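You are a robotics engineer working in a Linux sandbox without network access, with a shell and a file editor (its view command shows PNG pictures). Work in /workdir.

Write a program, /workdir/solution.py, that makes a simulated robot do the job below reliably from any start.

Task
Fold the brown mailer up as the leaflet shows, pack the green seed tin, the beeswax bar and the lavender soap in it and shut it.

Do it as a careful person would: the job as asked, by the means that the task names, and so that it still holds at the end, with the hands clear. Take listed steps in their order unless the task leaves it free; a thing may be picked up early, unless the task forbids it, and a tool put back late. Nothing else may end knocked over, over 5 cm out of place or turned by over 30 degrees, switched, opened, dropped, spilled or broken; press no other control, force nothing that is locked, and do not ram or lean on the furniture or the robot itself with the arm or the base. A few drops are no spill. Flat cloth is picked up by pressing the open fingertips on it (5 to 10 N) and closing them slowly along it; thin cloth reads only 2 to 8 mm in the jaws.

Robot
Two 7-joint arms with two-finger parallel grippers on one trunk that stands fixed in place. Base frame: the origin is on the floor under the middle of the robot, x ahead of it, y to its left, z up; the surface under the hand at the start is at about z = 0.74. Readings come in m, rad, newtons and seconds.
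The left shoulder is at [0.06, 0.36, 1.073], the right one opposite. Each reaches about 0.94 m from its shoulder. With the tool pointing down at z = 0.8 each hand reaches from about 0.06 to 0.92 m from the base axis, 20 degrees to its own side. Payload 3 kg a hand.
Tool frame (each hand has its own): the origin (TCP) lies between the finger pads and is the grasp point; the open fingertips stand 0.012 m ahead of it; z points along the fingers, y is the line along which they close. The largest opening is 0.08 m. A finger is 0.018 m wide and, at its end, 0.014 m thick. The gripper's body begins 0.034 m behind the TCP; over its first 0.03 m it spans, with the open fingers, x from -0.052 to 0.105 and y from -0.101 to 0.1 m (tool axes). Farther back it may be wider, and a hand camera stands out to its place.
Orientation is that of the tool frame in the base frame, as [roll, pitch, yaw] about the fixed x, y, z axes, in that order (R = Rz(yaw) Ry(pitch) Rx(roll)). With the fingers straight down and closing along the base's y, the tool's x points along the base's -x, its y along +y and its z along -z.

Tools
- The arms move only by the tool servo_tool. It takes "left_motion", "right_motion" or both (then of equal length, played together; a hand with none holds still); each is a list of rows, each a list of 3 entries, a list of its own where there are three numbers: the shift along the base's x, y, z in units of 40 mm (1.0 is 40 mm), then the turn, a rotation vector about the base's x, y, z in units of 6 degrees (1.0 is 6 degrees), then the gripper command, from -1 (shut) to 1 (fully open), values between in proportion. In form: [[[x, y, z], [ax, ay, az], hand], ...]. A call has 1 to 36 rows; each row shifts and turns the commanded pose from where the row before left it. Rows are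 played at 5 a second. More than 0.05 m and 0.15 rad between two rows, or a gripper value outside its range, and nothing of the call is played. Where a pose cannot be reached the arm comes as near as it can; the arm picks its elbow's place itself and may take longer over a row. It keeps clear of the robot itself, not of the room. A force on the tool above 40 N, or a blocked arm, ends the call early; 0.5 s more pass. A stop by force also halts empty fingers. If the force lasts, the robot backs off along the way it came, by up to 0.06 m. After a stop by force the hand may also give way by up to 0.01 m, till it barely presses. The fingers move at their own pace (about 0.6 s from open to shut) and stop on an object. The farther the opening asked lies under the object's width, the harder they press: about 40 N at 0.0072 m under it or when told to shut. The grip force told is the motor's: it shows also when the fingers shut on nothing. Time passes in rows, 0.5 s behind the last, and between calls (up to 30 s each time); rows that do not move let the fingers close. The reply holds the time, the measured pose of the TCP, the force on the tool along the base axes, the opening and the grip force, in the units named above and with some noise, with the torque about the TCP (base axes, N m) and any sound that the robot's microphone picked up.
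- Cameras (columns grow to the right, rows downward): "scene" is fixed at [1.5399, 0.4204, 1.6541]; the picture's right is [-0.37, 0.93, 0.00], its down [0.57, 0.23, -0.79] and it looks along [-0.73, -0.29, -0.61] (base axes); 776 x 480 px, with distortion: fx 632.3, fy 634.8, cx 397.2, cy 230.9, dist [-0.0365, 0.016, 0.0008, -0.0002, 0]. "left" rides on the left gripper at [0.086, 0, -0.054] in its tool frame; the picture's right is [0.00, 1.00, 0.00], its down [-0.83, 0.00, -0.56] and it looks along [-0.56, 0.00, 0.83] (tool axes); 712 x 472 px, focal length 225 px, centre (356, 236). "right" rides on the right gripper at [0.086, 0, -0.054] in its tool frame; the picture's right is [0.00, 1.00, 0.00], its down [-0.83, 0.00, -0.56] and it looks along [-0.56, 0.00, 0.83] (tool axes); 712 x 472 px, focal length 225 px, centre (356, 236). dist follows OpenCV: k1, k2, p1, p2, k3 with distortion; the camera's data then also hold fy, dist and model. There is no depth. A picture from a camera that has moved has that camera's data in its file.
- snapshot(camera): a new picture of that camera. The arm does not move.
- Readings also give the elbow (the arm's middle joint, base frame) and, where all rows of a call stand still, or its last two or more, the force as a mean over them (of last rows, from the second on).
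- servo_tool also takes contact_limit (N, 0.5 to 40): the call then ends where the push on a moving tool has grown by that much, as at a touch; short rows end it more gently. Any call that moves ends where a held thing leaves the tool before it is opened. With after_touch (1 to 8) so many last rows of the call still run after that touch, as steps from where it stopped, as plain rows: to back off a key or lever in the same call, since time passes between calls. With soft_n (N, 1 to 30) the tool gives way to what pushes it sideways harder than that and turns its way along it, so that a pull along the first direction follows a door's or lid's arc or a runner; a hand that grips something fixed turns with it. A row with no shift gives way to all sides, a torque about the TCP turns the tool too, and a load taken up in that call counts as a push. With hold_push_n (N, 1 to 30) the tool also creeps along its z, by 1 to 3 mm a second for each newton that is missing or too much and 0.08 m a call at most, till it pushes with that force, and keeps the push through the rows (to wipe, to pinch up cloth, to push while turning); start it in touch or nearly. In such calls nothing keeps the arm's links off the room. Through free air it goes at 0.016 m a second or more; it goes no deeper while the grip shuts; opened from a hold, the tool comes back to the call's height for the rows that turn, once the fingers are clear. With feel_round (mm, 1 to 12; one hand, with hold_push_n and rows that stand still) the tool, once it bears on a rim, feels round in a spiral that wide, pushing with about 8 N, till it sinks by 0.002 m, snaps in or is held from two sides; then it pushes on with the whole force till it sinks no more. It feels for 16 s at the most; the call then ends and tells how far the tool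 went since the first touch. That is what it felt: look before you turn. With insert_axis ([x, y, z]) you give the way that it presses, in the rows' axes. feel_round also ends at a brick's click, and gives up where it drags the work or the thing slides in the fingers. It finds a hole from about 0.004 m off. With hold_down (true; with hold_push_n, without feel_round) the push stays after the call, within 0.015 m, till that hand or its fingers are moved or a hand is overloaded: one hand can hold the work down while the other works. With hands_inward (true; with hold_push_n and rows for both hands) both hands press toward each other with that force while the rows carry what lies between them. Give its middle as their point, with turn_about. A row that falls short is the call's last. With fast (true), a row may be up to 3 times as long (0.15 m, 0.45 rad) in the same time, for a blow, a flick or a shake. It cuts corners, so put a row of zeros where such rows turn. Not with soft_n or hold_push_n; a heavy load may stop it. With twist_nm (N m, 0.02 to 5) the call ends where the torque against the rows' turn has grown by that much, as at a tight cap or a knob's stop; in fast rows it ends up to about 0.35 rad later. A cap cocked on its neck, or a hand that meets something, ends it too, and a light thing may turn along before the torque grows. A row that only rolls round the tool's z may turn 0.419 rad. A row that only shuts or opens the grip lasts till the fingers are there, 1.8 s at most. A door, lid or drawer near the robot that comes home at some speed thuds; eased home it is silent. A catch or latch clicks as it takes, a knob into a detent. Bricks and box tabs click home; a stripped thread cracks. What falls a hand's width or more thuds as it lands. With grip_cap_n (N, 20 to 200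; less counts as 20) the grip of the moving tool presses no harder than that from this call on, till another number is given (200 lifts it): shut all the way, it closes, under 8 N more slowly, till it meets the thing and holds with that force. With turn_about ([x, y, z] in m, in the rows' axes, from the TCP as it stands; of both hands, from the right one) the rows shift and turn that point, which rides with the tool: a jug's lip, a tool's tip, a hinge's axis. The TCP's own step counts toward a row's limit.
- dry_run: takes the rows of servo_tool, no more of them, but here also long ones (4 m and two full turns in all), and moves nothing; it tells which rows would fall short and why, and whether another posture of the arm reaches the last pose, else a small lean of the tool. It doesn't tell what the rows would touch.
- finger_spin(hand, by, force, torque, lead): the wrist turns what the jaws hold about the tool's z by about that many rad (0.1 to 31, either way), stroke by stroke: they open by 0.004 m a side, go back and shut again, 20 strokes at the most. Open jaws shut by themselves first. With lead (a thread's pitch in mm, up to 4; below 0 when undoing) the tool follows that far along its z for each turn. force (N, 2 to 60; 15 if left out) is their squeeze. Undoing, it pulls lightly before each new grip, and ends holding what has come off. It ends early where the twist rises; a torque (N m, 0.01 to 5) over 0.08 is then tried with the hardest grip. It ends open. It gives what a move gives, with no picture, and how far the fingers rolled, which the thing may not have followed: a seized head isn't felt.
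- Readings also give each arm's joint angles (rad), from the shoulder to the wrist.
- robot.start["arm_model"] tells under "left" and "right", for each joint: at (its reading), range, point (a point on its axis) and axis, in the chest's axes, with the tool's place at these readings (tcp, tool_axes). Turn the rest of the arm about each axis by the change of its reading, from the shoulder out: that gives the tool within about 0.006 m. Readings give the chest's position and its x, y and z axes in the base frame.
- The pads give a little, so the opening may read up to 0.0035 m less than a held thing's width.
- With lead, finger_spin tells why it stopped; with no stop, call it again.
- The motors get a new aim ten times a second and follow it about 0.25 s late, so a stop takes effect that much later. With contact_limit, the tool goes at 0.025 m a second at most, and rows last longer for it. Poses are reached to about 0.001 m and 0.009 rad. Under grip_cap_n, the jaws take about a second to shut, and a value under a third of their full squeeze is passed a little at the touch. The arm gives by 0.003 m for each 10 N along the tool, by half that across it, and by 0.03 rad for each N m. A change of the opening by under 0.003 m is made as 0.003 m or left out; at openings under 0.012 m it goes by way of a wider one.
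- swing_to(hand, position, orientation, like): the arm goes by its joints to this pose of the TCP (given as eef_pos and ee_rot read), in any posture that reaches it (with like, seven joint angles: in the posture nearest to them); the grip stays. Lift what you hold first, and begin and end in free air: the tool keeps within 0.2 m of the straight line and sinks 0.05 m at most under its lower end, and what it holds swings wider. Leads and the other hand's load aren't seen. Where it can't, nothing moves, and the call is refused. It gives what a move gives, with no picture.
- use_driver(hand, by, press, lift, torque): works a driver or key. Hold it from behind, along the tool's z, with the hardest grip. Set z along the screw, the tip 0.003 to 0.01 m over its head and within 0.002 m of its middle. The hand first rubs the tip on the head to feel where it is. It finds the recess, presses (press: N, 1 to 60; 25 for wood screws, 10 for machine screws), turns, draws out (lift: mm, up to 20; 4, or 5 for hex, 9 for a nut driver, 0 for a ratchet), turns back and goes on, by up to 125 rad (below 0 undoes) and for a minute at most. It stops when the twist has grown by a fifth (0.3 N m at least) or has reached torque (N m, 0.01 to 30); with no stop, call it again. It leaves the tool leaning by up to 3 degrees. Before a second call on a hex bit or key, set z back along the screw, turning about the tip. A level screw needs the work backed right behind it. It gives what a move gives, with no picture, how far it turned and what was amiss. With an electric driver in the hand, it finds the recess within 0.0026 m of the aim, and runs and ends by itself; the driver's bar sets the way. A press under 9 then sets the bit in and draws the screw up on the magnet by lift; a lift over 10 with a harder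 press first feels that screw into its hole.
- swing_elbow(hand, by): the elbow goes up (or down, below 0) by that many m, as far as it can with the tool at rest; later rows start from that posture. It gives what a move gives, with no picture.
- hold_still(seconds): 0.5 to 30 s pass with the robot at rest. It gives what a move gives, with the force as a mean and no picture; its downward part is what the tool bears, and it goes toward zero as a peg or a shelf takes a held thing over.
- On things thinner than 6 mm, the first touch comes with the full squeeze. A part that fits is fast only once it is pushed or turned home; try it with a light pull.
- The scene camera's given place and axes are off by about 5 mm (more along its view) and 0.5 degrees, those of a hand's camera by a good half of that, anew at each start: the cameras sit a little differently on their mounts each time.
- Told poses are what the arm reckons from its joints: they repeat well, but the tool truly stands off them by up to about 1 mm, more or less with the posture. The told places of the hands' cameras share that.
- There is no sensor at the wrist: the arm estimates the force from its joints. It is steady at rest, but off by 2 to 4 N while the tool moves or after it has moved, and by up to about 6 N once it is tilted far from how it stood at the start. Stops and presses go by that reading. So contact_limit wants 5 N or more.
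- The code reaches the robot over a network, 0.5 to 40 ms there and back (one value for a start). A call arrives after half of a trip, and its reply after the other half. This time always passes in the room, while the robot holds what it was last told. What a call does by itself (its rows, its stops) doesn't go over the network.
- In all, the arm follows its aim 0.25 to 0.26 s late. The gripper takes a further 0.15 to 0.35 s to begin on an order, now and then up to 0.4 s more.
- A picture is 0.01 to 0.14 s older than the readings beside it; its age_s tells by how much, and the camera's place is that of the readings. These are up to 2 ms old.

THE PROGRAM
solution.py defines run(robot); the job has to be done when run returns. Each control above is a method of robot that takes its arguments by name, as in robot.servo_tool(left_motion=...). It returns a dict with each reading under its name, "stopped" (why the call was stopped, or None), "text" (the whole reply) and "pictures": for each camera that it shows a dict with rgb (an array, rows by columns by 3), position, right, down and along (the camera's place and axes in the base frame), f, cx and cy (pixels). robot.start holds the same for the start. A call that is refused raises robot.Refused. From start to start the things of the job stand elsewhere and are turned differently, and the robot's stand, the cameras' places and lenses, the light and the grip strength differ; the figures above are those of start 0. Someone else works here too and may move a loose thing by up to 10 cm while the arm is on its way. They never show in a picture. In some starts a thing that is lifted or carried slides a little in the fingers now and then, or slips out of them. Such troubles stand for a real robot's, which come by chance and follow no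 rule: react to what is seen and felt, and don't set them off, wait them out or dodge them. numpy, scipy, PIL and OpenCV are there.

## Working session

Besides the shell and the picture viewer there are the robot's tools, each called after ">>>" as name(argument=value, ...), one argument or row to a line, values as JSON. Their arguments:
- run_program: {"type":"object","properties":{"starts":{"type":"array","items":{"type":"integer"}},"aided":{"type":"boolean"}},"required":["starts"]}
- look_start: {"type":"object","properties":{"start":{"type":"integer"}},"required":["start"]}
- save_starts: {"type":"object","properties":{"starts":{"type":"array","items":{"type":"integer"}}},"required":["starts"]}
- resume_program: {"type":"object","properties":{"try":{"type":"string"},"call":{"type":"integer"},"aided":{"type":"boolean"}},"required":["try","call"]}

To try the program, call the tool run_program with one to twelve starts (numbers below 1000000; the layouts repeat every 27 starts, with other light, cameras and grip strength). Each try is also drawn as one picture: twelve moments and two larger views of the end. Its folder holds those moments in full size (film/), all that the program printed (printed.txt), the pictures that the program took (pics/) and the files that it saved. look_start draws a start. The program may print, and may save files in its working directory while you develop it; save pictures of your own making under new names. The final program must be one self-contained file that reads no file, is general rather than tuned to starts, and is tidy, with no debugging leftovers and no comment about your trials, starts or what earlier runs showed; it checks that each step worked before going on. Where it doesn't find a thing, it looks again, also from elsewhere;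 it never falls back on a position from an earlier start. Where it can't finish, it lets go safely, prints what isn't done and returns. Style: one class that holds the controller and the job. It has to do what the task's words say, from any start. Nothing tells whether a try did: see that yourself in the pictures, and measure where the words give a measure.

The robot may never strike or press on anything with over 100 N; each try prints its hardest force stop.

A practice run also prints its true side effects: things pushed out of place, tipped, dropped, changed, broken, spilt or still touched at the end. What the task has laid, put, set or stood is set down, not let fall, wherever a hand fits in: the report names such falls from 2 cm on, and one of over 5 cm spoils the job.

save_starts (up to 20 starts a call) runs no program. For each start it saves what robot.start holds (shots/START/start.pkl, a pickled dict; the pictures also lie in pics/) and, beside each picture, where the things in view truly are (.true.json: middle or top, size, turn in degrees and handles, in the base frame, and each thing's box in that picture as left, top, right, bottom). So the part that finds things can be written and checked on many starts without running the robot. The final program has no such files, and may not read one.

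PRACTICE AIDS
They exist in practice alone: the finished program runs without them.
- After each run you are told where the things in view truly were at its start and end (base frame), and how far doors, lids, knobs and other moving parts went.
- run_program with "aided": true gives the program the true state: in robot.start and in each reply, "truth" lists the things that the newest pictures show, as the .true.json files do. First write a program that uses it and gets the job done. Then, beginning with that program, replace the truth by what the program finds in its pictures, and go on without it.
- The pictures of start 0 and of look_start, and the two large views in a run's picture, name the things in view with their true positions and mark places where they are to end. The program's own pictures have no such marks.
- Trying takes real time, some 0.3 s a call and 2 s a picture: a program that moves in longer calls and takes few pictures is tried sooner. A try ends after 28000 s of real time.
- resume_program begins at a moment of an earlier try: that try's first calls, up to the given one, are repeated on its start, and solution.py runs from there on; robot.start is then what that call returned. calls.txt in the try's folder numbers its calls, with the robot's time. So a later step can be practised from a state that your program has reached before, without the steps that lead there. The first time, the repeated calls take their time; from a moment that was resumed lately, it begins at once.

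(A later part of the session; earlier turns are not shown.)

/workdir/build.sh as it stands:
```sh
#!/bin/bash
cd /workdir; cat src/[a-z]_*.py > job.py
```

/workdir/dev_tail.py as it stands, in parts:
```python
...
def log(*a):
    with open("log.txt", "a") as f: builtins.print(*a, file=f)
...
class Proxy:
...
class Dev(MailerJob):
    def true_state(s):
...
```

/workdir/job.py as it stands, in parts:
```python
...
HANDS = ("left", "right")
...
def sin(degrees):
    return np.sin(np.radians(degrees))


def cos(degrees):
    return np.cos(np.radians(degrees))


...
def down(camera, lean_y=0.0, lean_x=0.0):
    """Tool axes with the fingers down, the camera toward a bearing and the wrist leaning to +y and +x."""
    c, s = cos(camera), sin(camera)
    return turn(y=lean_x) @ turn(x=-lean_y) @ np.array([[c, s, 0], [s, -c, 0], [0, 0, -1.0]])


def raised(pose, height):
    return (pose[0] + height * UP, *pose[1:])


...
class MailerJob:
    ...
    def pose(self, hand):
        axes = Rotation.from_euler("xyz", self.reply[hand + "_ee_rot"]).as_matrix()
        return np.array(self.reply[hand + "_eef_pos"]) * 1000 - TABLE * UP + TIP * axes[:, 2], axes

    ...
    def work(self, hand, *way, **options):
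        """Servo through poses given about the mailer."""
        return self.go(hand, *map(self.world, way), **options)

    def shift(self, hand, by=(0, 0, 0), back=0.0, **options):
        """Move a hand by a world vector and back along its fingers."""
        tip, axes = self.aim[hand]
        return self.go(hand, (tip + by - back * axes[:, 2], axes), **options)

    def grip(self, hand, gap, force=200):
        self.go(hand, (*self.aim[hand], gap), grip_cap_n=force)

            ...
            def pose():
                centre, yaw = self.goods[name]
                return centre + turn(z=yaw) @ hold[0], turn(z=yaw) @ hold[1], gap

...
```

```bash
cd /workdir && cat src/c_see.py src/e_goods.py
```

```text
    # ------------------------------------------------------------------ pictures

    def view(self, camera, picture):
        """A picture as two log chromas and log brightness, with its camera; the arms are blanked out."""
        light = np.log(cv2.GaussianBlur(picture["rgb"].astype(np.float32), (0, 0), 0.6) + 6)
        red, green, blue = cv2.split(light)
        view = {
            "camera": camera,
            "tone": cv2.merge([red - green, green - blue, green]),
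            "place": np.array(picture["position"]) * 1000 - TABLE * UP,
            "axes": np.array([picture["right"], picture["down"], picture["along"]], float),
            "focal": np.array([picture["f"], picture.get("fy", picture["f"])]),
            "centre": np.array([picture["cx"], picture["cy"]]) - 0.5,
            "dist": picture.get("dist", (0, 0, 0, 0, 0)),
        }
        place, axes = self.eye(view)
        arms = np.zeros(green.shape, np.uint8)
        ring = np.c_[cos(np.arange(0, 360, 30)), sin(np.arange(0, 360, 30))]
        for *middle, radius in np.vstack([self.spheres(hand, self.joints(hand), self.opening(hand)) for hand in HANDS]):
            ray, radius = middle - place, radius + 4
            depth = np.linalg.norm(ray)
            if ray @ axes[2] > radius:
                across = np.linalg.svd(ray[None])[2][1:] * radius / np.sqrt(1 - (radius / depth) ** 2)
                cv2.fillConvexPoly(arms, np.int32(self.project(view, middle + ring @ across)), 1)
        view["tone"][arms > 0] = np.nan
        return view

    def snap(self, *cameras):
        return [self.view(camera, self.robot.snapshot(camera=camera)["pictures"][camera]) for camera in cameras]

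    def eye(self, view):
        """Where the camera of a view truly stands and how it is turned, by its calibrated mount."""
        mount = self.mounts[view["camera"]]
        return view["place"] + mount[:3] @ view["axes"], turn(*mount[3:]) @ view["axes"]

    def project(self, view, points):
        place, axes = self.eye(view)
        local = (points - place) @ axes.T
        x, y = np.moveaxis(local[..., :2] / np.maximum(local[..., 2:], 1e-3), -1, 0).clip(-3, 3)
        k1, k2, p1, p2, k3 = view["dist"]
        r = x * x + y * y
        radial = 1 + r * (k1 + r * (k2 + r * k3))
        bent = [x * radial + 2 * p1 * x * y + p2 * (r + 2 * x * x), y * radial + 2 * p2 * x * y + p1 * (r + 2 * y * y)]
        return np.stack(bent, -1) * view["focal"] + view["centre"]

    @staticmethod
    def sample(view, pixels):
        """The tones at a two-dimensional array of pixels; NaN outside the picture."""
        return cv2.remap(view["tone"], pixels.astype(np.float32), None, cv2.INTER_LINEAR, borderValue=(np.nan,) * 3)

    def plan_view(self, view, height=0.0):
        """The view laid flat on the level plane at this height."""
        return self.sample(view, self.project(view, PLANE + height * UP))

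    @staticmethod
    def stencil(shapes, centre, yaw, shape=GRID.shape[:2], origin=GRID[0, 0]):
        """The cells that these outlines cover when they lie at centre, turned by yaw."""
        mask = np.zeros(shape, np.uint8)
        for outline in shapes:
            cells = (np.array(outline, float) @ turn(z=yaw)[:2, :2].T + centre[:2] - origin) / CELL
            cv2.fillPoly(mask, [np.round(cells[:, ::-1] * 16).astype(np.int32)], 1, shift=4)
        return mask > 0

    @staticmethod
    def distance_to(mask):
        return cv2.distanceTransform((~mask).astype(np.uint8), cv2.DIST_L2, 5) * CELL

    @staticmethod
    def at(field, points):
        """The values of an orthophoto map at world points."""
        cells = np.round((points[..., :2] - GRID[0, 0]) / CELL).astype(int).clip(0, np.array(field.shape[:2]) - 1)
        return field[cells[..., 0], cells[..., 1]]

    @staticmethod
    def oblong(length, width, y=0.0):
        return [(sx * length / 2, y + sy * width / 2) for sx, sy in ((1, 1), (-1, 1), (-1, -1), (1, -1))]

    def match(self, layers, yaws, allowed):
        """The best place and turn of a pattern. Each layer is a map with the outlines it should fill and avoid."""
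        reach = max(np.abs(outline).max() for _, inside, _ in layers for outline in inside) * 1.42
        half = int(reach / CELL)
        frame = dict(shape=(2 * half + 1,) * 2, origin=-half * CELL)
        best = (-np.inf, None, None)
        for yaw in yaws:
            score = 0
            for field, inside, without in layers:
                kernel = self.stencil(inside, np.zeros(2), yaw, **frame) & ~self.stencil(without, np.zeros(2), yaw, **frame)
                score += cv2.filter2D(np.float32(field), -1, np.float32(kernel / kernel.sum()), borderType=cv2.BORDER_CONSTANT)
            cell = np.unravel_index(np.where(allowed, score, -9).argmax(), score.shape)
            if score[cell] / len(layers) > best[0]:
                best = (score[cell] / len(layers), np.append(GRID[cell], 0.0), yaw)
        return best

    # ------------------------------------------------------------------ the table and what stands on it

    def find_blank(self, views):
        """Search the whole table for the flat blank, which is lighter and yellower than the wood."""
        middle = np.linalg.norm(GRID - (600, 80), axis=2) < 350
        card, told = np.zeros((2, *GRID.shape[:2]))
        for view in views:
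            tone = self.plan_view(view)
            brown = np.linalg.norm(tone[..., :2] - (0.2, 0.27), axis=2) < 0.17
            if (brown & middle).sum() > 1000:
                tan = (tone[..., 1] - tone[..., 0]) / 0.2 + tone[..., 2] / 0.8
                card += np.where(brown, (2 * (tan - np.percentile(tan[brown & middle], 30)) - 0.5).clip(0, 1), 0)
                told += np.where(brown, 1, 0.2 * np.isfinite(tan))
        card /= np.maximum(told, 0.2)
        outlines = [panel[3] for panel in PANELS.values()]
        grown = [np.add(outline, shift) for outline in outlines for shift in self.oblong(36, 36)]
        score, centre, yaw = self.match([(card, outlines, []), (1 - card, grown, outlines)], range(-180, 180, 3),
                                        np.linalg.norm(GRID, axis=2) < 1000)
        if score < 0.62:
            return False
        self.state[:3] = *centre[:2], yaw
        return True

    def map_table(self, views):
        """Find the table top, the leaflet and whatever else stands on it."""
        blank = self.distance_to(self.footprint())
        around = (blank > 10) & (blank < 70)
        tones = [self.plan_view(view) for view in views]
        for camera in self.wood:
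            seen = np.vstack([tone[around] for view, tone in zip(views, tones) if view["camera"] == camera])
            self.wood[camera] = np.nanmedian(seen, 0) if np.isfinite(seen).any() else self.wood[camera]
        tones = np.array([cv2.GaussianBlur(tone, (3, 3), 0) - self.wood[view["camera"]] for view, tone in zip(views, tones)])
        wood = (np.abs(tones[..., :2]).max(-1) < 0.09) & (np.abs(tones[..., 2] + 0.15) < 0.65)
        self.bare = self.share(wood, tones)
        top = np.uint8((wood.sum(0) >= 2) & (self.bare >= 0.4))
        top = cv2.morphologyEx(top | np.uint8(blank < 8), cv2.MORPH_OPEN, np.ones((7, 7), np.uint8))
        parts = cv2.connectedComponents(top)[1]
        top = parts == self.at(parts, self.centre)
        cells = np.argwhere(top & (blank > 10))[:, ::-1].astype(np.int32)
        table = cv2.fillConvexPoly(np.zeros(top.shape, np.uint8), cv2.convexHull(cells), 1) > 0
        self.support = self.distance_to(~table)
        self.find_leaflet(views, (blank < 350) & table)
        return table & ~top

    def map_clutter(self, covered):
        """Whatever covers the table is clutter, unless it is one of the goods or the leaflet hides it."""
        width = LEAFLET[0] / 2
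        for name, (centre, yaw) in self.goods.items():
            covered &= ~self.stencil([self.oblong(*np.add(GOODS[name][0][:2], 44))], centre, yaw)
        if self.leaflet:
            covered &= ~self.stencil([[(-width - 20, -25), (width + 20, -25), (width + 500, 400), (-width - 500, 400)]], *self.leaflet)
        covered = cv2.morphologyEx(np.uint8(covered & (self.support > 12)), cv2.MORPH_OPEN, np.ones((7, 7), np.uint8))
        self.clutter = self.distance_to(covered > 0)

    def find_leaflet(self, views, allowed):
        """Match the leaflet's white border along its foot, sides and top; it leans away from its foot."""
        def white(height):
            tones = np.array([self.plan_view(view, height) - self.wood[view["camera"]] for view in views])
            return self.share(self.pale(tones), tones)

        width, depth, height = LEAFLET
        foot, waist, head = white(6), white(height / 3), white(height - 10)
        inner, outer = ([self.oblong(width + more, 10, depth / 3)] for more in (-20, 40))
        sheet = [self.oblong(width, 10, depth / 3)]
        layers = [(foot, [self.oblong(width, 8, 5)], []), (1 - foot, [self.oblong(width, 12, -10)], []),
                  (self.bare, [self.oblong(width, 12, -12)], []), (head, [self.oblong(width, 8, depth - 8)], []),
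                  (waist, sheet, inner), (1 - waist, outer, [self.oblong(width + 8, 14, depth / 3)])]
        score, centre, yaw = self.match(layers, range(-180, 180, 2), allowed)
        self.leaflet = (centre, yaw) if score > 0.55 else None

    @staticmethod
    def share(test, tones):
        """Of the views that show each cell, the share in which it passes a test."""
        return test.sum(0) / np.maximum(np.isfinite(tones[..., 0]).sum(0), 1)

    @staticmethod
    def pale(tones):
        return (tones[..., 0] + tones[..., 1] < -0.22) & (tones[..., 2] > 0.15)

    @staticmethod
    def coloured(tones, name):
        """Where tones, taken against the table's, have the colour of one of the goods."""
        _, chroma, least = GOODS[name]
        return (tones[..., chroma] / least > 1) & (np.abs(tones[..., 1 - chroma]) < 0.25) & (tones[..., 2] > -1.2)

    def find_good(self, name, views, allowed):
        """Search these views for one of the goods: its colour, in its shape, amid table or card."""
        length, width, height = GOODS[name][0]
        tones = np.array([self.plan_view(view, height) - self.wood[view["camera"]] for view in views])
        whole = self.oblong(length, width)
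        band = [self.oblong(26, width + 4)] if name == "beeswax bar" else []
        layers = [(self.share(self.coloured(tones, name), tones), [whole], band)] * 2
        layers += [(self.share(np.abs(tones[..., :2]).max(-1) < 0.13, tones),
                    [self.oblong(length + 44, width + 44)], [self.oblong(length + 20, width + 20)])]
        if band:
            layers += [(self.share(self.pale(tones), tones), [self.oblong(18, width - 8)], [])]
        score, centre, yaw = self.match(layers, range(0, 180, 6), allowed)
        return (centre, yaw) if score > 0.55 else None

    def fit_good(self, name, views, centre, yaw):
        """Fit the outline of one of the goods to its colour; None where it is not there."""
        size = np.array(GOODS[name][0], float)
        corners = np.array(list(itertools.product((-0.5, 0.5), (-0.5, 0.5), (0, 1)))) * size
        ways = np.array([cos(np.arange(0, 360, 15)), sin(np.arange(0, 360, 15))])
        seen = []
        for view in views:
            near = self.project(view, (corners * (1.5, 1.7, 1)) @ turn(z=yaw).T + centre)
            if near.min() < -20 or (near.max(0) > np.array(view["tone"].shape[1::-1]) + 20).any():
                continue
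            mask = cv2.fillConvexPoly(np.zeros(view["tone"].shape[:2], np.uint8), cv2.convexHull(np.int32(near)), 1)
            area = mask.sum()
            mask = cv2.medianBlur(mask & self.coloured(view["tone"] - self.wood[view["camera"]], name), 3)
            if mask.sum() > 0.13 * area:
                seen.append((view, (np.argwhere(mask)[:, ::-1] @ ways).max(0)))
        if not seen:
            return None

        def misses(p):
            body = corners @ turn(z=p[2]).T + (p[0], p[1], centre[2])
            return np.concatenate([(self.project(view, body) @ ways).max(0) - extent for view, extent in seen])

        fit = least_squares(misses, (*centre[:2], yaw), loss="cauchy", f_scale=2.0)
        return np.array([*fit.x[:2], centre[2]]), fit.x[2]

    # ------------------------------------------------------------------ choosing where to work

    def station(self, poses, outline, yaw, near, but=(), stay=0):
        """The place and turn of the mailer, close to these, at which the hands can take their poses.

        The poses (by hand) and the outline, which has to stay clear, are given about the mailer.
        """
        steps = np.arange(-240, 241, 12)
        places = near + np.array([(x, y, 0) for x in steps for y in steps])
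        places = places[self.at(self.support, places) > 45]
        options = []
        for turned in yaw + np.array([0, -10, 10, -20, 20]):
            spin = turn(z=turned)
            fit = np.minimum(self.room(places[:, None] + np.array(outline) @ spin.T, but).min(1) / 20, 1)
            for hand, way in poses.items():
                for tip, axes, *gap in way:
                    tips, axes = places + spin @ tip, spin @ axes
                    fit = np.min([fit, self.spare_reach(hand, tips, axes) / 25, self.hand_room(tips, axes, *gap, but=but) / 16,
                                  self.at(self.support, tips) / 25 + (tip[2] > 7)], 0)
            score = 100 * fit + self.at(self.support, places).clip(0, 120) / 2.5
            score -= np.linalg.norm((places - near) * (2, 1, 0), axis=1) / 8 + abs(turned - yaw) / 1.5
            score += stay * (turned == yaw) * (places == near).all(1)
            options.append((score.max(), places[score.argmax()], turned))
        return max(options, key=lambda option: option[0])[1:]

    # ------------------------------------------------------------------ the goods

    def grips(self, name, leans):
        """Ways to take one of the goods, the likeliest first: hand, world pose and the width in the jaws."""
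        centre, yaw = self.goods[name]
        size = GOODS[name][0]
        card = self.card_points()
        card = np.c_[card, np.zeros(len(card))][card[:, 2] > 8]
        options = []
        for quarter, lean, skew, inset in itertools.product(range(4), leans, (0, -12, 12, -24, 24), (0, 9, 16)):
            width, span = size[1 - quarter % 2], size[quarter % 2]
            gap = min(80, width + 22 + abs(skew) / 2)
            if lean > 0 and (quarter % 2 or skew or inset) or quarter % 2 and (abs(skew) > 12 or inset > span / 2 - 7):
                continue
            spin = turn(z=yaw + 90 * quarter)
            axes = spin @ turn(z=skew) @ down(0, 0, lean)
            tip = centre + spin @ (-inset, 0, 6.4 + 4.5 * sin(abs(lean))) + 5 * axes[:, 2] * (1, 1, 0)
            room = min(self.hand_room(tip, axes, gap, but=[name]), self.apart(self.hand_at(tip, axes, gap), card).min() if len(card) else 99)
            cost = 0.3 * abs(lean) + 0.6 * abs(skew) + inset + 8 * (quarter % 2) + 3 * max(0, 12 - room)
            for hand in HANDS:
                spare = self.spare_reach(hand, tip, axes)
                across = max(0, -SIDE[hand] * centre[1]) / 20
                options.append((cost + across + max(0, 25 - spare) ** 2 / 12, hand, (tip, axes, gap), width))
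        return sorted(options, key=lambda option: option[0])

    def pick(self, name, leans, then=()):
        """Take one of the goods with a hand that can then take these poses. Returns it, and its pose about the good."""
        later = {hand: self.effort(hand, then) if then else 0 for hand in HANDS}
        for _ in range(5):
            options = [(cost + (later[hand] + self.effort(hand, [raised(pose, 70), pose])) / 3, hand, pose, width)
                       for cost, hand, pose, width in self.grips(name, leans)[:6]]
            _, hand, (tip, axes, gap), width = min(options, key=lambda option: option[0])
            centre, yaw = self.goods[name]
            hold = (tip - centre) @ turn(z=yaw), turn(z=-yaw) @ axes, gap

            def pose():
                centre, yaw = self.goods[name]
                return centre + turn(z=yaw) @ hold[0], turn(z=yaw) @ hold[1], gap

            self.park(OTHER[hand], wide=True)
            self.travel(hand, raised(pose(), 70), pose())
            if self.look_at_good(name, hand) > 25:
                continue
            self.go(hand, raised(pose(), 24), step=15)
            if self.look_at_good(name, hand) < 6 and not self.go(hand, pose(), step=6, contact_limit=8) \
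                    and self.look_at_good(name, hand) < 6:
                self.grip(hand, 0, 20)
                self.shift(hand, 12 * UP, step=6)
                if abs(self.opening(hand) - width + 1) < 4.5:
                    self.held = name
                    return hand, hold
                self.shift(hand, -12 * UP, step=6, contact_limit=6)
                self.grip(hand, gap)
            self.shift(hand, 70 * UP, step=15)
            self.look_at_good(name, hand)
        raise RuntimeError(f"could not take hold of the {name}")

    def still_held(self, hand, stop):
        """Check after a move that the jaws have not lost what they carry."""
        if self.opening(hand) < 25:
            name, self.held = self.held, None
            raise RuntimeError(f"the {name} slipped out of the jaws")
        if stop:
            raise RuntimeError(stop)

    def set_down(self, hand):
        """Lower what a hand holds till it rests, let it go and rise."""
        tip, axes = self.aim[hand]
        self.go(hand, (np.array([*tip[:2], 4 + 4.5 * np.hypot(*axes[:2, 2])]), axes), step=4, contact_limit=6)
        self.grip(hand, self.opening(hand) + 16)
        self.held = None
        self.shift(hand, 60 * UP, step=15)

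    def in_the_way(self):
        return [name for name, (centre, _) in self.goods.items() if self.at(self.siding, centre) < 30 or self.grips(name, (5,))[0][0] > 45]

    def clear_table(self):
        """Move the goods out of the way of the work, to places that a hand reaches upright."""
        for name in sorted(self.in_the_way(), key=lambda name: np.linalg.norm(self.goods[name][0])):
            hand, hold = self.pick(name, (0, -15, -28, -36, -42))
            options = []
            for rank, spot in zip(range(4), self.spots(hand)):
                options += [(cost + 6 * rank, *more) for cost, *more in self.carries(hand, hold, spot)]
                if min(option[0] for option in options) < 45:
                    break
            cost, way, place = min(options, key=lambda option: option[0])
            if self.follow(hand, self.joints(hand), way[::2], self.surroundings(hand))[0] > cost + 10:
                self.still_held(hand, self.go(hand, way[0], step=15))
                self.travel(hand, *way[::2])
            self.still_held(hand, self.go(hand, *way[:-1], raised(way[-1], 10), step=25))
            self.goods[name] = place
            self.set_down(hand)
            self.look_at_good(name, hand)

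    def spots(self, hand):
        """Free places for what a hand holds, the best first."""
        others = [np.linalg.norm(PLANE - centre, axis=2) - 84 for name, (centre, _) in self.goods.items() if name != self.held]
        reach, away = np.linalg.norm(GRID - SHOULDER[hand][:2], axis=2), np.linalg.norm(PLANE - self.work_place[0], axis=2)
        score = np.min([self.siding - 40, self.support - 38, self.room(PLANE, GOODS) - 90, reach - 320, 740 - reach, 420 - away, *others], 0)
        score = score.clip(None, 4) - (reach + 2 * away) / 300
        while True:
            spot = PLANE[np.unravel_index(score.argmax(), score.shape)]
            yield spot
            score[np.linalg.norm(PLANE - spot, axis=2) < 60] = -np.inf

    def carries(self, hand, hold, spot):
        """Ways to carry what a hand holds low over the table to a spot: cost, poses, and how it then lies."""
        centre, yaw = self.goods[self.held]
        bend = (self.work_place[0] - (centre + spot) / 2) * (np.linalg.norm(spot - centre) > 250)
        for by in sorted(range(-180, 181, 30), key=abs):
            way = []
            for t, rise in [(t, 36) for t in np.linspace(0, 1, 10)] + [(1, 0)]:
                spin = turn(z=yaw + by * np.clip(2 * t - 0.2, 0, 1))
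                way.append((centre + (spot - centre) * t + 2 * t * (1 - t) * bend + spin @ hold[0] + rise * UP, spin @ hold[1]))
            room = min(self.hand_room(tip, axes, hold[2] - 10) for tip, axes in way[1:])
            cost = abs(by) / 15 + (1000 - room if room < 8 else self.posture(hand, way[::2])[0])
            yield cost, way, (spot, yaw + by)
            if cost < 15:
                return

    def pack(self, name):
        """Set one of the goods down in the mailer and slide it to its place, clear of the next one."""
        side, release, rest = PLACES[name]
        width = GOODS[name][0][1]
        axes = down(-90, -5)
        over, low = (np.array([release, -4.0, 100]), axes), (np.array([release, 1, 17 if side else 22.5]), axes)
        hand, _ = self.pick(name, (5,), [self.world(raised(over, 50)), self.world(low)])
        self.still_held(hand, self.shift(hand, 70 * UP, step=20))
        self.come(hand, (np.array([release, -45.0, 105]), axes), over, low)
        self.look()
        self.still_held(hand, self.work(hand, over, raised(low, 20), step=15))
        self.work(hand, low, step=5, contact_limit=8)
        self.grip(hand, width + 7)
        self.held = None
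        self.goods[name] = self.world((np.array([rest, 0, 3.0]), axes))[0], self.yaw + 90
        self.packed.append(name)
        self.work(hand, raised(low, 15), step=5)
        if side:
            start, end = (release - side * (width / 2 + 22), rest - side * (width / 2 + 12))
            self.work(hand, (np.array([start, 1, 32]), axes), step=10)
            self.grip(hand, 0)
            self.work(hand, *[(np.array([x, 1, 17]), axes) for x in (start, end, end - side * 8)], step=5)
        self.work(hand, (np.array([0, -4, 70]), axes), (np.array([0, -35, 150]), axes), step=20)
        self.check_packed(hand)
```

```bash
cd /workdir && ls runs/062_start14 runs/062_start14/film; ls runs/062_start14/pics | wc -l; du -sh runs/062_start14; df -h /workdir | tail -1
```

```text
runs/062_start14:
calls.txt
d0013_good.pkl
d0015_good.pkl
d0017_good.pkl
d0024_good.pkl
d0027_good.pkl
d0029_good.pkl
d0031_good.pkl
d0039_good.pkl
d0043_good.pkl
d0045_good.pkl
d0047_good.pkl
d0056_good.pkl
d0062_look.pkl
d0068_look.pkl
d0074_look.pkl
d0080_look.pkl
d0087_look.pkl
d0095_look.pkl
d0101_look.pkl
d0112_look.pkl
d0117_look.pkl
d0121_look.pkl
d0127_look.pkl
d0132_look.pkl
d0139_look.pkl
d0145_look.pkl
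d0150_look.pkl
d0156_look.pkl
d0160_look.pkl
d0167_look.pkl
d0182_look.pkl
d0186_look.pkl
d0194_look.pkl
d0210_look.pkl
d0216_look.pkl
d0223_look.pkl
d0230_look.pkl
d0237_look.pkl
d0250_look.pkl
d0258_look.pkl
d0263_look.pkl
film
film.png
log.txt
pics
printed.txt
solution.py
step00.pkl
step01.pkl
step02.pkl
step03.pkl
step04.pkl
step05.pkl
survey.pkl

runs/062_start14/film:
00_0s.png
01_39s.png
02_72s.png
03_105s.png
04_141s.png
05_171s.png
06_192s.png
07_233s.png
08_310s.png
09_348s.png
10_373s.png
11_378s.png
216
124M	runs/062_start14
/dev/vda        252G  2.1G   80G   3% /
```

```bash
cd /workdir && cat > sh.py <<'E'
import sys,pickle,cv2,glob,numpy as np
def load(run,n):
    f=glob.glob(f'/workdir/runs/{run:03}_*/d{n:04}_*.pkl')[0]; d=pickle.load(open(f,'rb'))
    for c,p in d['pics']: p['rgb']=cv2.imdecode(p['jpg'],1)
    return d
if __name__=='__main__':
    d=load(int(sys.argv[1]),int(sys.argv[2])); cams=sys.argv[3:] or ['scene','left','right']
    ims=[cv2.resize(p['rgb'][...,::-1],(776,480)) for c,p in d['pics'] if c in cams]
    cv2.imwrite('pics/o.png',np.hstack(ims))
E
python3 sh.py 62 210 right scene; sed -n 200,206p runs/062_start14/calls.txt | cut -c1-200
```

```text
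200 296.7 s servo_tool
201 298.0 s servo_tool
202 300.4 s servo_tool
203 303.7 s servo_tool
204 304.8 s servo_tool
205 307.1 s servo_tool
206 310.2 s swing_to
```

View /workdir/pics/o.png

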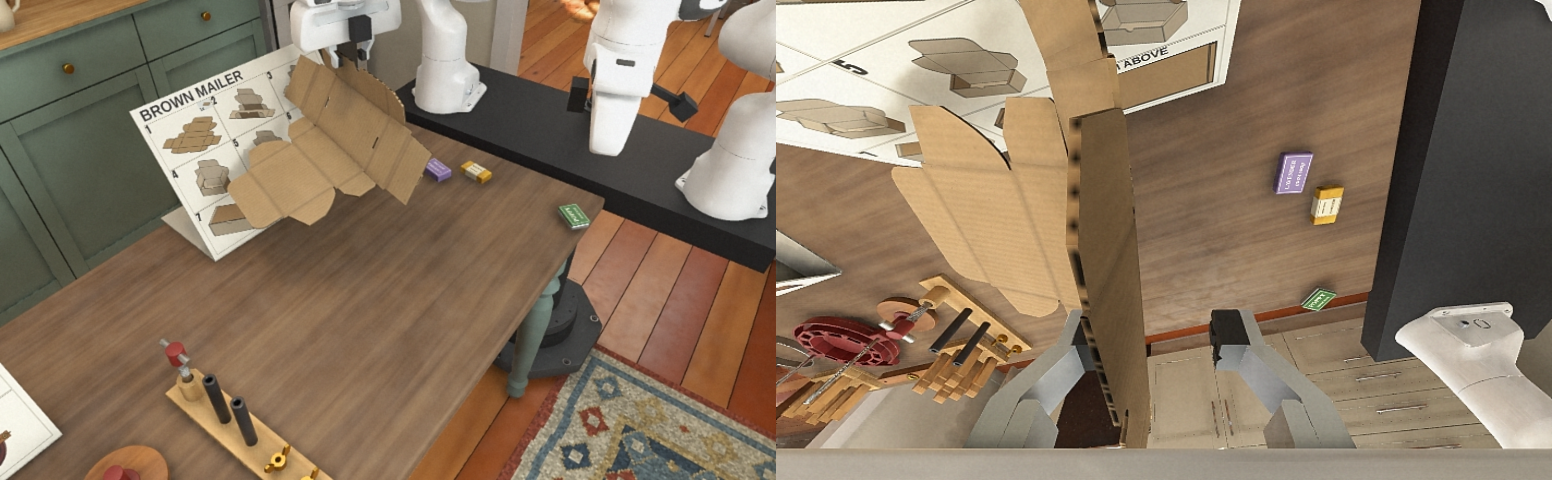

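```bash
cd /workdir && python3 - <<'E'
from sh import *
from scipy.spatial.transform import Rotation as R
np.set_printoptions(precision=1,suppress=True)
for n in (210,216,223):
    d=load(62,n); r=d['reply']; A=R.from_euler('xyz',r['right_ee_rot']).as_matrix(); p=np.array(r['right_eef_pos'])
    if n==210: print(d['T']['brown mailer front wall']); print(d['T']['brown mailer right front ear'])
    for k in ('front wall','right front ear','left front ear'):
        t=d['T']['brown mailer '+k]
        print(n,k,t['now'],{q:((np.array(t[q])-p)@A*1000 if q!='axis' else np.array(t[q])@A*100) for q in t if q in('pivot','centre','axis')},r['right_finger_gap'])
E
```

```text
{'name': 'brown mailer front wall', 'centre': [0.547, -0.227, 1.035], 'moves': 'turns', 'axis': [0.34, 0.94, 0.01], 'pivot': [0.544, -0.225, 1.006], 'now': 37.5, 'shut_open': [90.0, 0.0]}
{'name': 'brown mailer right front ear', 'centre': [0.509, -0.332, 1.033], 'handles': [[0.503, -0.348, 1.029]], 'moves': 'turns', 'axis': [0.1, -0.05, 0.99], 'pivot': [0.517, -0.311, 1.035], 'now': 0.0, 'shut_open': [90.0, 0.0]}
210 front wall 37.5 {'centre': array([-60.2, -15.6,  17.8]), 'axis': array([-100. ,    0.5,   -0.5]), 'pivot': array([-60.9, -12.1,  46.8])} 0.0395
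210 right front ear 0.0 {'centre': array([ 51.5, -16.2,  19.3]), 'axis': array([  0.7, -11.3, -99. ]), 'pivot': array([ 29. , -16.4,  17.4])} 0.0395
210 left front ear 0.0 {'centre': array([-172.8,  -14.7,   18.4]), 'axis': array([-0.7, 11.3, 99. ]), 'pivot': array([-150.7,  -15.4,   16.3])} 0.0395
216 front wall 27.2 {'centre': array([-60.4, -12.9,  17. ]), 'axis': array([-100. ,    0.2,   -1. ]), 'pivot': array([-61.1,  -6.2,  45. ])} 0.0395
216 right front ear 0.0 {'centre': array([ 51.3, -13.1,  19. ]), 'axis': array([  0.9, -23.8, -97. ]), 'pivot': array([ 28.8, -13.5,  17. ])} 0.0395
216 left front ear 0.0 {'centre': array([-173.3,  -13.3,   18. ]), 'axis': array([-0.9, 23.8, 97. ]), 'pivot': array([-150.8,  -13. ,   16. ])} 0.0395
223 front wall 27.1 {'centre': array([-60.8, -14.7,  17.9]), 'axis': array([-100.3,   -0.7,   -1. ]), 'pivot': array([-61. ,  -9.3,  45.9])} 0.0395
223 right front ear 0.0 {'centre': array([ 51.2, -14. ,  18.9]), 'axis': array([  0.8, -18.4, -98. ]), 'pivot': array([ 28.7, -14.3,  16.9])} 0.0395
223 left front ear 0.0 {'centre': array([-173.4,  -14.1,   17.9]), 'axis': array([-0.8, 18.4, 98. ]), 'pivot': array([-150.3,  -15.1,   15.9])} 0.0395
```

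```bash
cd /workdir
cat > mkexp.sh <<'E'
#!/bin/bash
# usage: mkexp.sh expfile run step ["truth parts"]   (expfile defines exp(j))
cd /workdir; ./build.sh; cat job.py dev_tail.py $1 > solution.py
cat >> solution.py <<X
TRUTH='${4:-calib goods track}'.split(); LAST=99; TRIES=4
def run(robot):
    p = Proxy(robot); j = Dev(p); p.job = j; j.surveyed = []; j.index = -1; j.first = 0
    keep, T, j.base = pickle.load(open(glob.glob("/workdir/runs/$2_*/step$3.pkl")[0], "rb")); vars(j).update(keep); p.T = {**T, **p.T}
    j.aim = {h: j.pose(h) for h in HANDS}; j.state = j.true_state(); j.base = 0
    try: exp(j)
    except Exception: log(traceback.format_exc()); raise
X
python3 -c "import solution"
E
chmod +x mkexp.sh
cat > x1.py <<'E'
def exp(j):
    j.gap = {"left": 0, "right": 36}
    for h, force in [(34, 200), (24, 200), (42, 200), (34, 20), (24, 20), (42, 20), (30,200), (38,200), (34, 200), (20, 200)]:
        def swung(angle, lean):
            return np.array([60, 51.5 - 103 * cos(angle) + h * sin(lean), 1.5 + 103 * sin(angle) + h * cos(lean)]), down(0, lean)
        j.state = j.true_state(); log("TRY", h, force)
        way = [swung(*values) for values in ((10, -4), (20, -2), (35, 0), (50, 2), (65, 3), (80, 4), (90, 5), (96, 6))]
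        j.work("right", (*raised(swung(0, -4), 45), 50), swung(0, -4), step=12)
        j.grip("right", 0, force)
        j.work("right", *way, *way[::-1], swung(0, -4), step=10)
        j.grip("right", 40)
        j.shift("right", back=45, step=10)
E
./mkexp.sh x1.py 062 04
```

```text
(no output)
```

>>> resume_program(
  try="062",
  call=194,
  aided=true,
)

```text
refused: try: one of 051_start14, 052_start14, 053_start14, 054_start14, 055_start14, 056_start14, 057_start14, 058_start14, 059_start14, 060_start14, 061_start14, 062_start14
```

>>> resume_program(
  try="062_start14",
  call=194,
  aided=true,
)

```text
start 14: the program ran to its end; ended at 427 s after 60 calls; force stops 2, the hardest at 40 N; side effects: swap box back is still touched; picture: runs/063_start14/film.png
truly, at the start (base frame, m): brown mailer middle [0.621, -0.043, 0.742], turned 172.0 degrees; green seed tin middle [0.871, 0.072, 0.748], turned 52.0 degrees; brown mailer inside top [0.621, -0.047, 0.743], turned 172.0 degrees; beeswax bar middle [0.893, -0.077, 0.748], turned 81.0 degrees; lavender soap middle [0.347, -0.061, 0.749], turned -107.0 degrees; mailer leaflet middle [0.632, -0.403, 0.873], turned 174.0 degrees; brown mailer front wall middle [0.633, 0.037, 0.742], turned to 0.0 degrees (shut 90.0, open 0.0); brown mailer right front ear middle [0.522, 0.052, 0.742], turned to -0.0 degrees (shut 90.0, open 0.0); brown mailer tuck flap middle [0.587, -0.275, 0.742], turned to -0.0 degrees (shut 90.0, open 0.0); brown mailer right lid wing middle [0.496, -0.186, 0.742], turned to 0.0 degrees (shut 90.0, open 0.0); brown mailer left front ear middle [0.744, 0.019, 0.742], turned to -0.0 degrees (shut 90.0, open 0.0); brown mailer lid middle [0.598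, -0.201, 0.742], turned to 0.0 degrees (shut 90.0, open 0.0); brown mailer right back ear middle [0.499, -0.105, 0.741], turned to 0.0 degrees (shut 90.0, open 0.0); brown mailer back wall middle [0.61, -0.123, 0.741], turned to 0.0 degrees (shut 90.0, open 0.0); brown mailer left lid wing middle [0.7, -0.216, 0.742], turned to 0.0 degrees (shut 90.0, open 0.0); brown mailer right outer wall middle [0.5, -0.025, 0.742], turned to -0.0 degrees (shut 90.0, open 0.0)
truly, at the end (base frame, m): brown mailer middle [0.571, -0.047, 0.742], turned 5.0 degrees; green seed tin middle [0.315, 0.13, 0.748], turned -128.0 degrees; brown mailer inside top [0.571, -0.043, 0.743], turned 5.0 degrees; beeswax bar middle [0.3, -0.11, 0.748], turned 80.0 degrees; lavender soap middle [0.347, -0.185, 0.749], turned -107.0 degrees; brown mailer left back ear middle [0.452, 0.022, 0.742], turned to 0.2 degrees (shut 90.0, open 0.0); brown mailer back wall middle [0.564, 0.033, 0.741], turned to -0.0 degrees (shut 90.0, open 0.0); brown mailer left lid wing middle [0.454, 0.103, 0.742], turned to 0.1 degrees (shut 90.0, open 0.0); brown mailer right front ear middle [0.69, -0.116, 0.743], turned to 0.1 degrees (shut 90.0, open 0.0); brown mailer lid middle [0.557, 0.112, 0.742], turned to 0.0 degrees (shut 90.0, open 0.0); brown mailer front wall middle [0.578, -0.127, 0.743], turned to 3.3 degrees (shut 90.0, open 0.0); brown mailer left outer wall middle [0.449, -0.058, 0.742], turned to 0.1 degrees (shut 90.0, open 0.0); brown mailer right outer wall middle [0.693, -0.036, 0.742], turned to 0.0 degrees (shut 90.0, open 0.0); brown mailer left wall top middle [0.417, -0.061, 0.742], turned to -0.0 degrees (shut 90.0, open 0.0); brown mailer right wall top middle [0.725, -0.033, 0.742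], turned to -0.0 degrees (shut 90.0, open 0.0); brown mailer left inner wall middle [0.385, -0.064, 0.742], turned to 0.0 degrees (shut 90.0, open 0.0)
truly, parts that move: brown mailer front wall turns from 90 (shut) to 0 (open) degrees: 0 at the start, 0 to 3.3 on the way, 3.3 at the end; brown mailer right front ear turns from 90 (shut) to 0 (open) degrees: -0 at the start, -0 to 0.2 on the way, 0.1 at the end; brown mailer tuck flap turns from 90 (shut) to 0 (open) degrees: -0 at the start, -0.1 to -0 on the way, -0.1 at the end; brown mailer right lid wing turns from 90 (shut) to 0 (open) degrees: 0 at the start, 0 to 0 on the way, 0 at the end; brown mailer left front ear turns from 90 (shut) to 0 (open) degrees: -0 at the start, -0 to -0 on the way, 0 at the end; brown mailer lid turns from 90 (shut) to 0 (open) degrees: 0 at the start, 0 to 0 on the way, 0 at the end; brown mailer right back ear turns from 90 (shut) to 0 (open) degrees: 0 at the start, 0 to 0.1 on the way, 0.1 at the end; brown mailer back wall turns from 90 (shut) to 0 (open) degrees: 0 at the start, 0 to 0.2 on the way, -0 at the end
```

```bash
cd /workdir && cat > lg.sh <<'E'
#!/bin/bash
d=$(ls -d /workdir/runs/* | sort -V | tail -1); [ -n "$2" ] && d=$(ls -d /workdir/runs/$2*); echo $d; sed 's/  */ /g; s/\[ /[/g; s/\. / /g; s/\.\]/]/g' $d/log.txt | cut -c1-${1:-200}
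E
chmod +x lg.sh; ./lg.sh | sed 's/ e\[[^]]*\]//'
```

```text
/workdir/runs/063_start14
TRY 34 200
 1 274s r [60.1 -54.6 35 ] F[-2.2 0.7 1.4] g50.0 fw=3 x=570 y=-47 yaw=5 
 2 275s grip:400 r [59.6 -54.5 35.4] F[-2.2 0.6 1.2] g0.0 
 3 283s r [58.9 -42.9 77.9] F[-0.7 1.4 1.1] g0.0 
 4 285s r [59.4 -54.5 35.1] F[-2.2 -0.3 1.9] g0.0 
 5 286s grip:400 r [59.2 -54.5 35.4] F[-2.2 -0.3 1.9] g40.1 
 6 288s r [59.9 -57.3 80.5] F[-0.8 0.5 -0.9] g40.1 
TRY 24 200
 7 289s r [59.7 -53.3 24.9] F[-0.8 -0.1 -0.7] g50.0 
 8 291s grip:400 r [59.3 -53.7 25.2] F[-0.3 0.2 -0.9] g0.0 
 9 298s r [60.3 -42 68.6] F[-0.4 1.3 1.3] g0.0 
 10 300s r [60.3 -53.9 25.4] F[-1.4 1.7 0.2] g0.0 
 11 301s grip:400 r [60.1 -53.8 25.6] F[-1.3 1.7 0.2] g40.1 
 12 303s r [60 -56.7 70.6] F[-1.9 1.5 1.7] g40.1 
TRY 42 200
 13 305s r [60.1 -54.8 43.6] F[-1.4 -0.1 0.6] g50.0 
 14 306s grip:400 r [59.6 -54.8 43.2] F[-2.1 0.1 0.8] g0.0 
 15 314s r [60.3 -43.4 85.9] F[-1.8 1.6 0.1] g0.0 
 16 316s r [60.4 -55.4 42.9] F[-1.5 0.6 -0.1] g0.0 
 17 317s grip:400 r [60.2 -55.4 43.1] F[-1.6 0.4 -0.1] g40.1 
 18 319s r [60.4 -59.6 88.1] F[0.1 0.2 0.3] g40.1 
TRY 34 20
 19 320s r [61 -55.1 35.5] F[-1.2 0.8 1 ] g50.0 
 20 322s grip:400 r [59.9 -55.3 35.2] F[-1.7 0.6 0.5] g0.0 
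 21 331s r [60.3 -42.9 78 ] F[-1.3 1.5 -0.3] g0.0 
 22 332s r [60.7 -54.3 35.4] F[-0.2 -0.4 -0.7] g0.0 
 23 334s grip:400 r [60.4 -54 35.8] F[-0.3 -0.4 -0.4] g40.1 
 24 335s r [61.2 -57.7 80.5] F[-0.5 -1.2 0.5] g40.1 
TRY 24 20
 25 337s r [60.8 -53.9 25.8] F[-2.7 0.2 1.1] g50.0 
 26 339s grip:400 r [60.3 -53.4 25.4] F[-2.7 -0.9 0.8] g0.0 
 27 347s r [61.2 -42.1 68.8] F[-0.6 2.6 1 ] g0.0 
 28 348s r [60.8 -53.5 25.6] F[-3.4 0.3 -0.9] g0.0 
 29 349s grip:400 r [60.5 -53.4 25.8] F[-3.4 0.2 -1.1] g40.1 
 30 351s r [60.9 -56.9 70.1] F[-0.1 1.2 -1 ] g40.1 
TRY 42 20
 31 353s r [61.3 -54.6 44.1] F[-1.4 1.1 2.3] g50.0 
 32 355s grip:400 r [60.7 -54.9 44.6] F[-0.9 0.2 1.3] g0.0 
 33 363s r [60.7 -43.2 87.5] F[-2.5 0.2 0.1] g0.0 
 34 364s r [61.1 -55.3 44 ] F[-0.4 1.8 0.7] g0.0 
 35 366s grip:400 r [60.9 -55.3 44.1] F[-0.5 1.7 0.5] g40.1 
 36 367s r [61.4 -57.8 89 ] F[-1.2 0.4 0.1] g40.1 
TRY 30 200
 37 369s r [60.5 -53.5 32.2] F[-1.3 0 1.6] g50.0 
 38 370s grip:400 r [61.5 -53.7 32.2] F[-1.6 0 1.2] g0.0 
 39 378s r [60.9 -42.2 75.6] F[-2.6 -0.1 0.8] g0.0 
 40 380s r [61 -53.6 32.7] F[-0.3 0.1 1.1] g0.0 
 41 381s grip:400 r [60.9 -53.9 32.8] F[-0.7 0.4 0.5] g40.1 
 42 382s r [61.1 -57.6 77 ] F[-2.1 2.1 0.3] g40.1 
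TRY 38 200
 43 384s r [61 -54.5 41.3] F[-2 -0.4 2.4] g50.0 
 44 385s grip:400 r [61.3 -54.4 40.4] F[-1 -0.2 1.5] g0.0 
 45 393s r [61.3 -42 84.4] F[-0.9 1.8 2.3] g0.0 
 46 394s r [61.5 -54.5 40.7] F[-2.1 0.8 1.7] g0.0 
 47 395s grip:400 r [61.3 -54.5 41 ] F[-2.1 0.8 1.7] g40.1 
 48 397s r [61.9 -57.2 85.6] F[-1.8 1.8 -0.9] g40.1 
TRY 34 200
 49 399s r [61.3 -54.1 36.9] F[0.1 1.5 1.5] g50.0 
 50 400s grip:400 r [61.4 -53.8 36.8] F[0.4 1.3 1.8] g0.0 
 51 408s r [61.9 -41.9 79.9] F[-1.3 0.7 2.4] g0.0 
 52 409s r [61.5 -54.7 36.5] F[0.5 1.3 0.8] g0.0 
 53 410s grip:400 r [61.5 -54.7 36.8] F[0.6 1.2 0.8] g40.1 
 54 412s r [61.9 -57.3 81.9] F[-0.1 1.1 0.3] g40.1 
TRY 20 200
 55 414s r [62.2 -53.2 22.9] F[-1.2 -0.9 1.3] g50.0 
 56 415s grip:400 r [61.7 -53.3 23.1] F[-1.2 -1 1.4] g0.0 
 57 423s r [61.7 -41.7 66.1] F[-2.2 0.9 0.5] g0.0 
 58 424s r [62 -53.3 23.2] F[-0.6 -0.7 1.2] g0.0 
 59 426s grip:400 r [61.8 -53.2 23.5] F[-0.5 -0.7 1.2] g40.1 
 60 427s r [61.8 -56 67.8] F[-1.9 0.5 0.3] g40.1 
```

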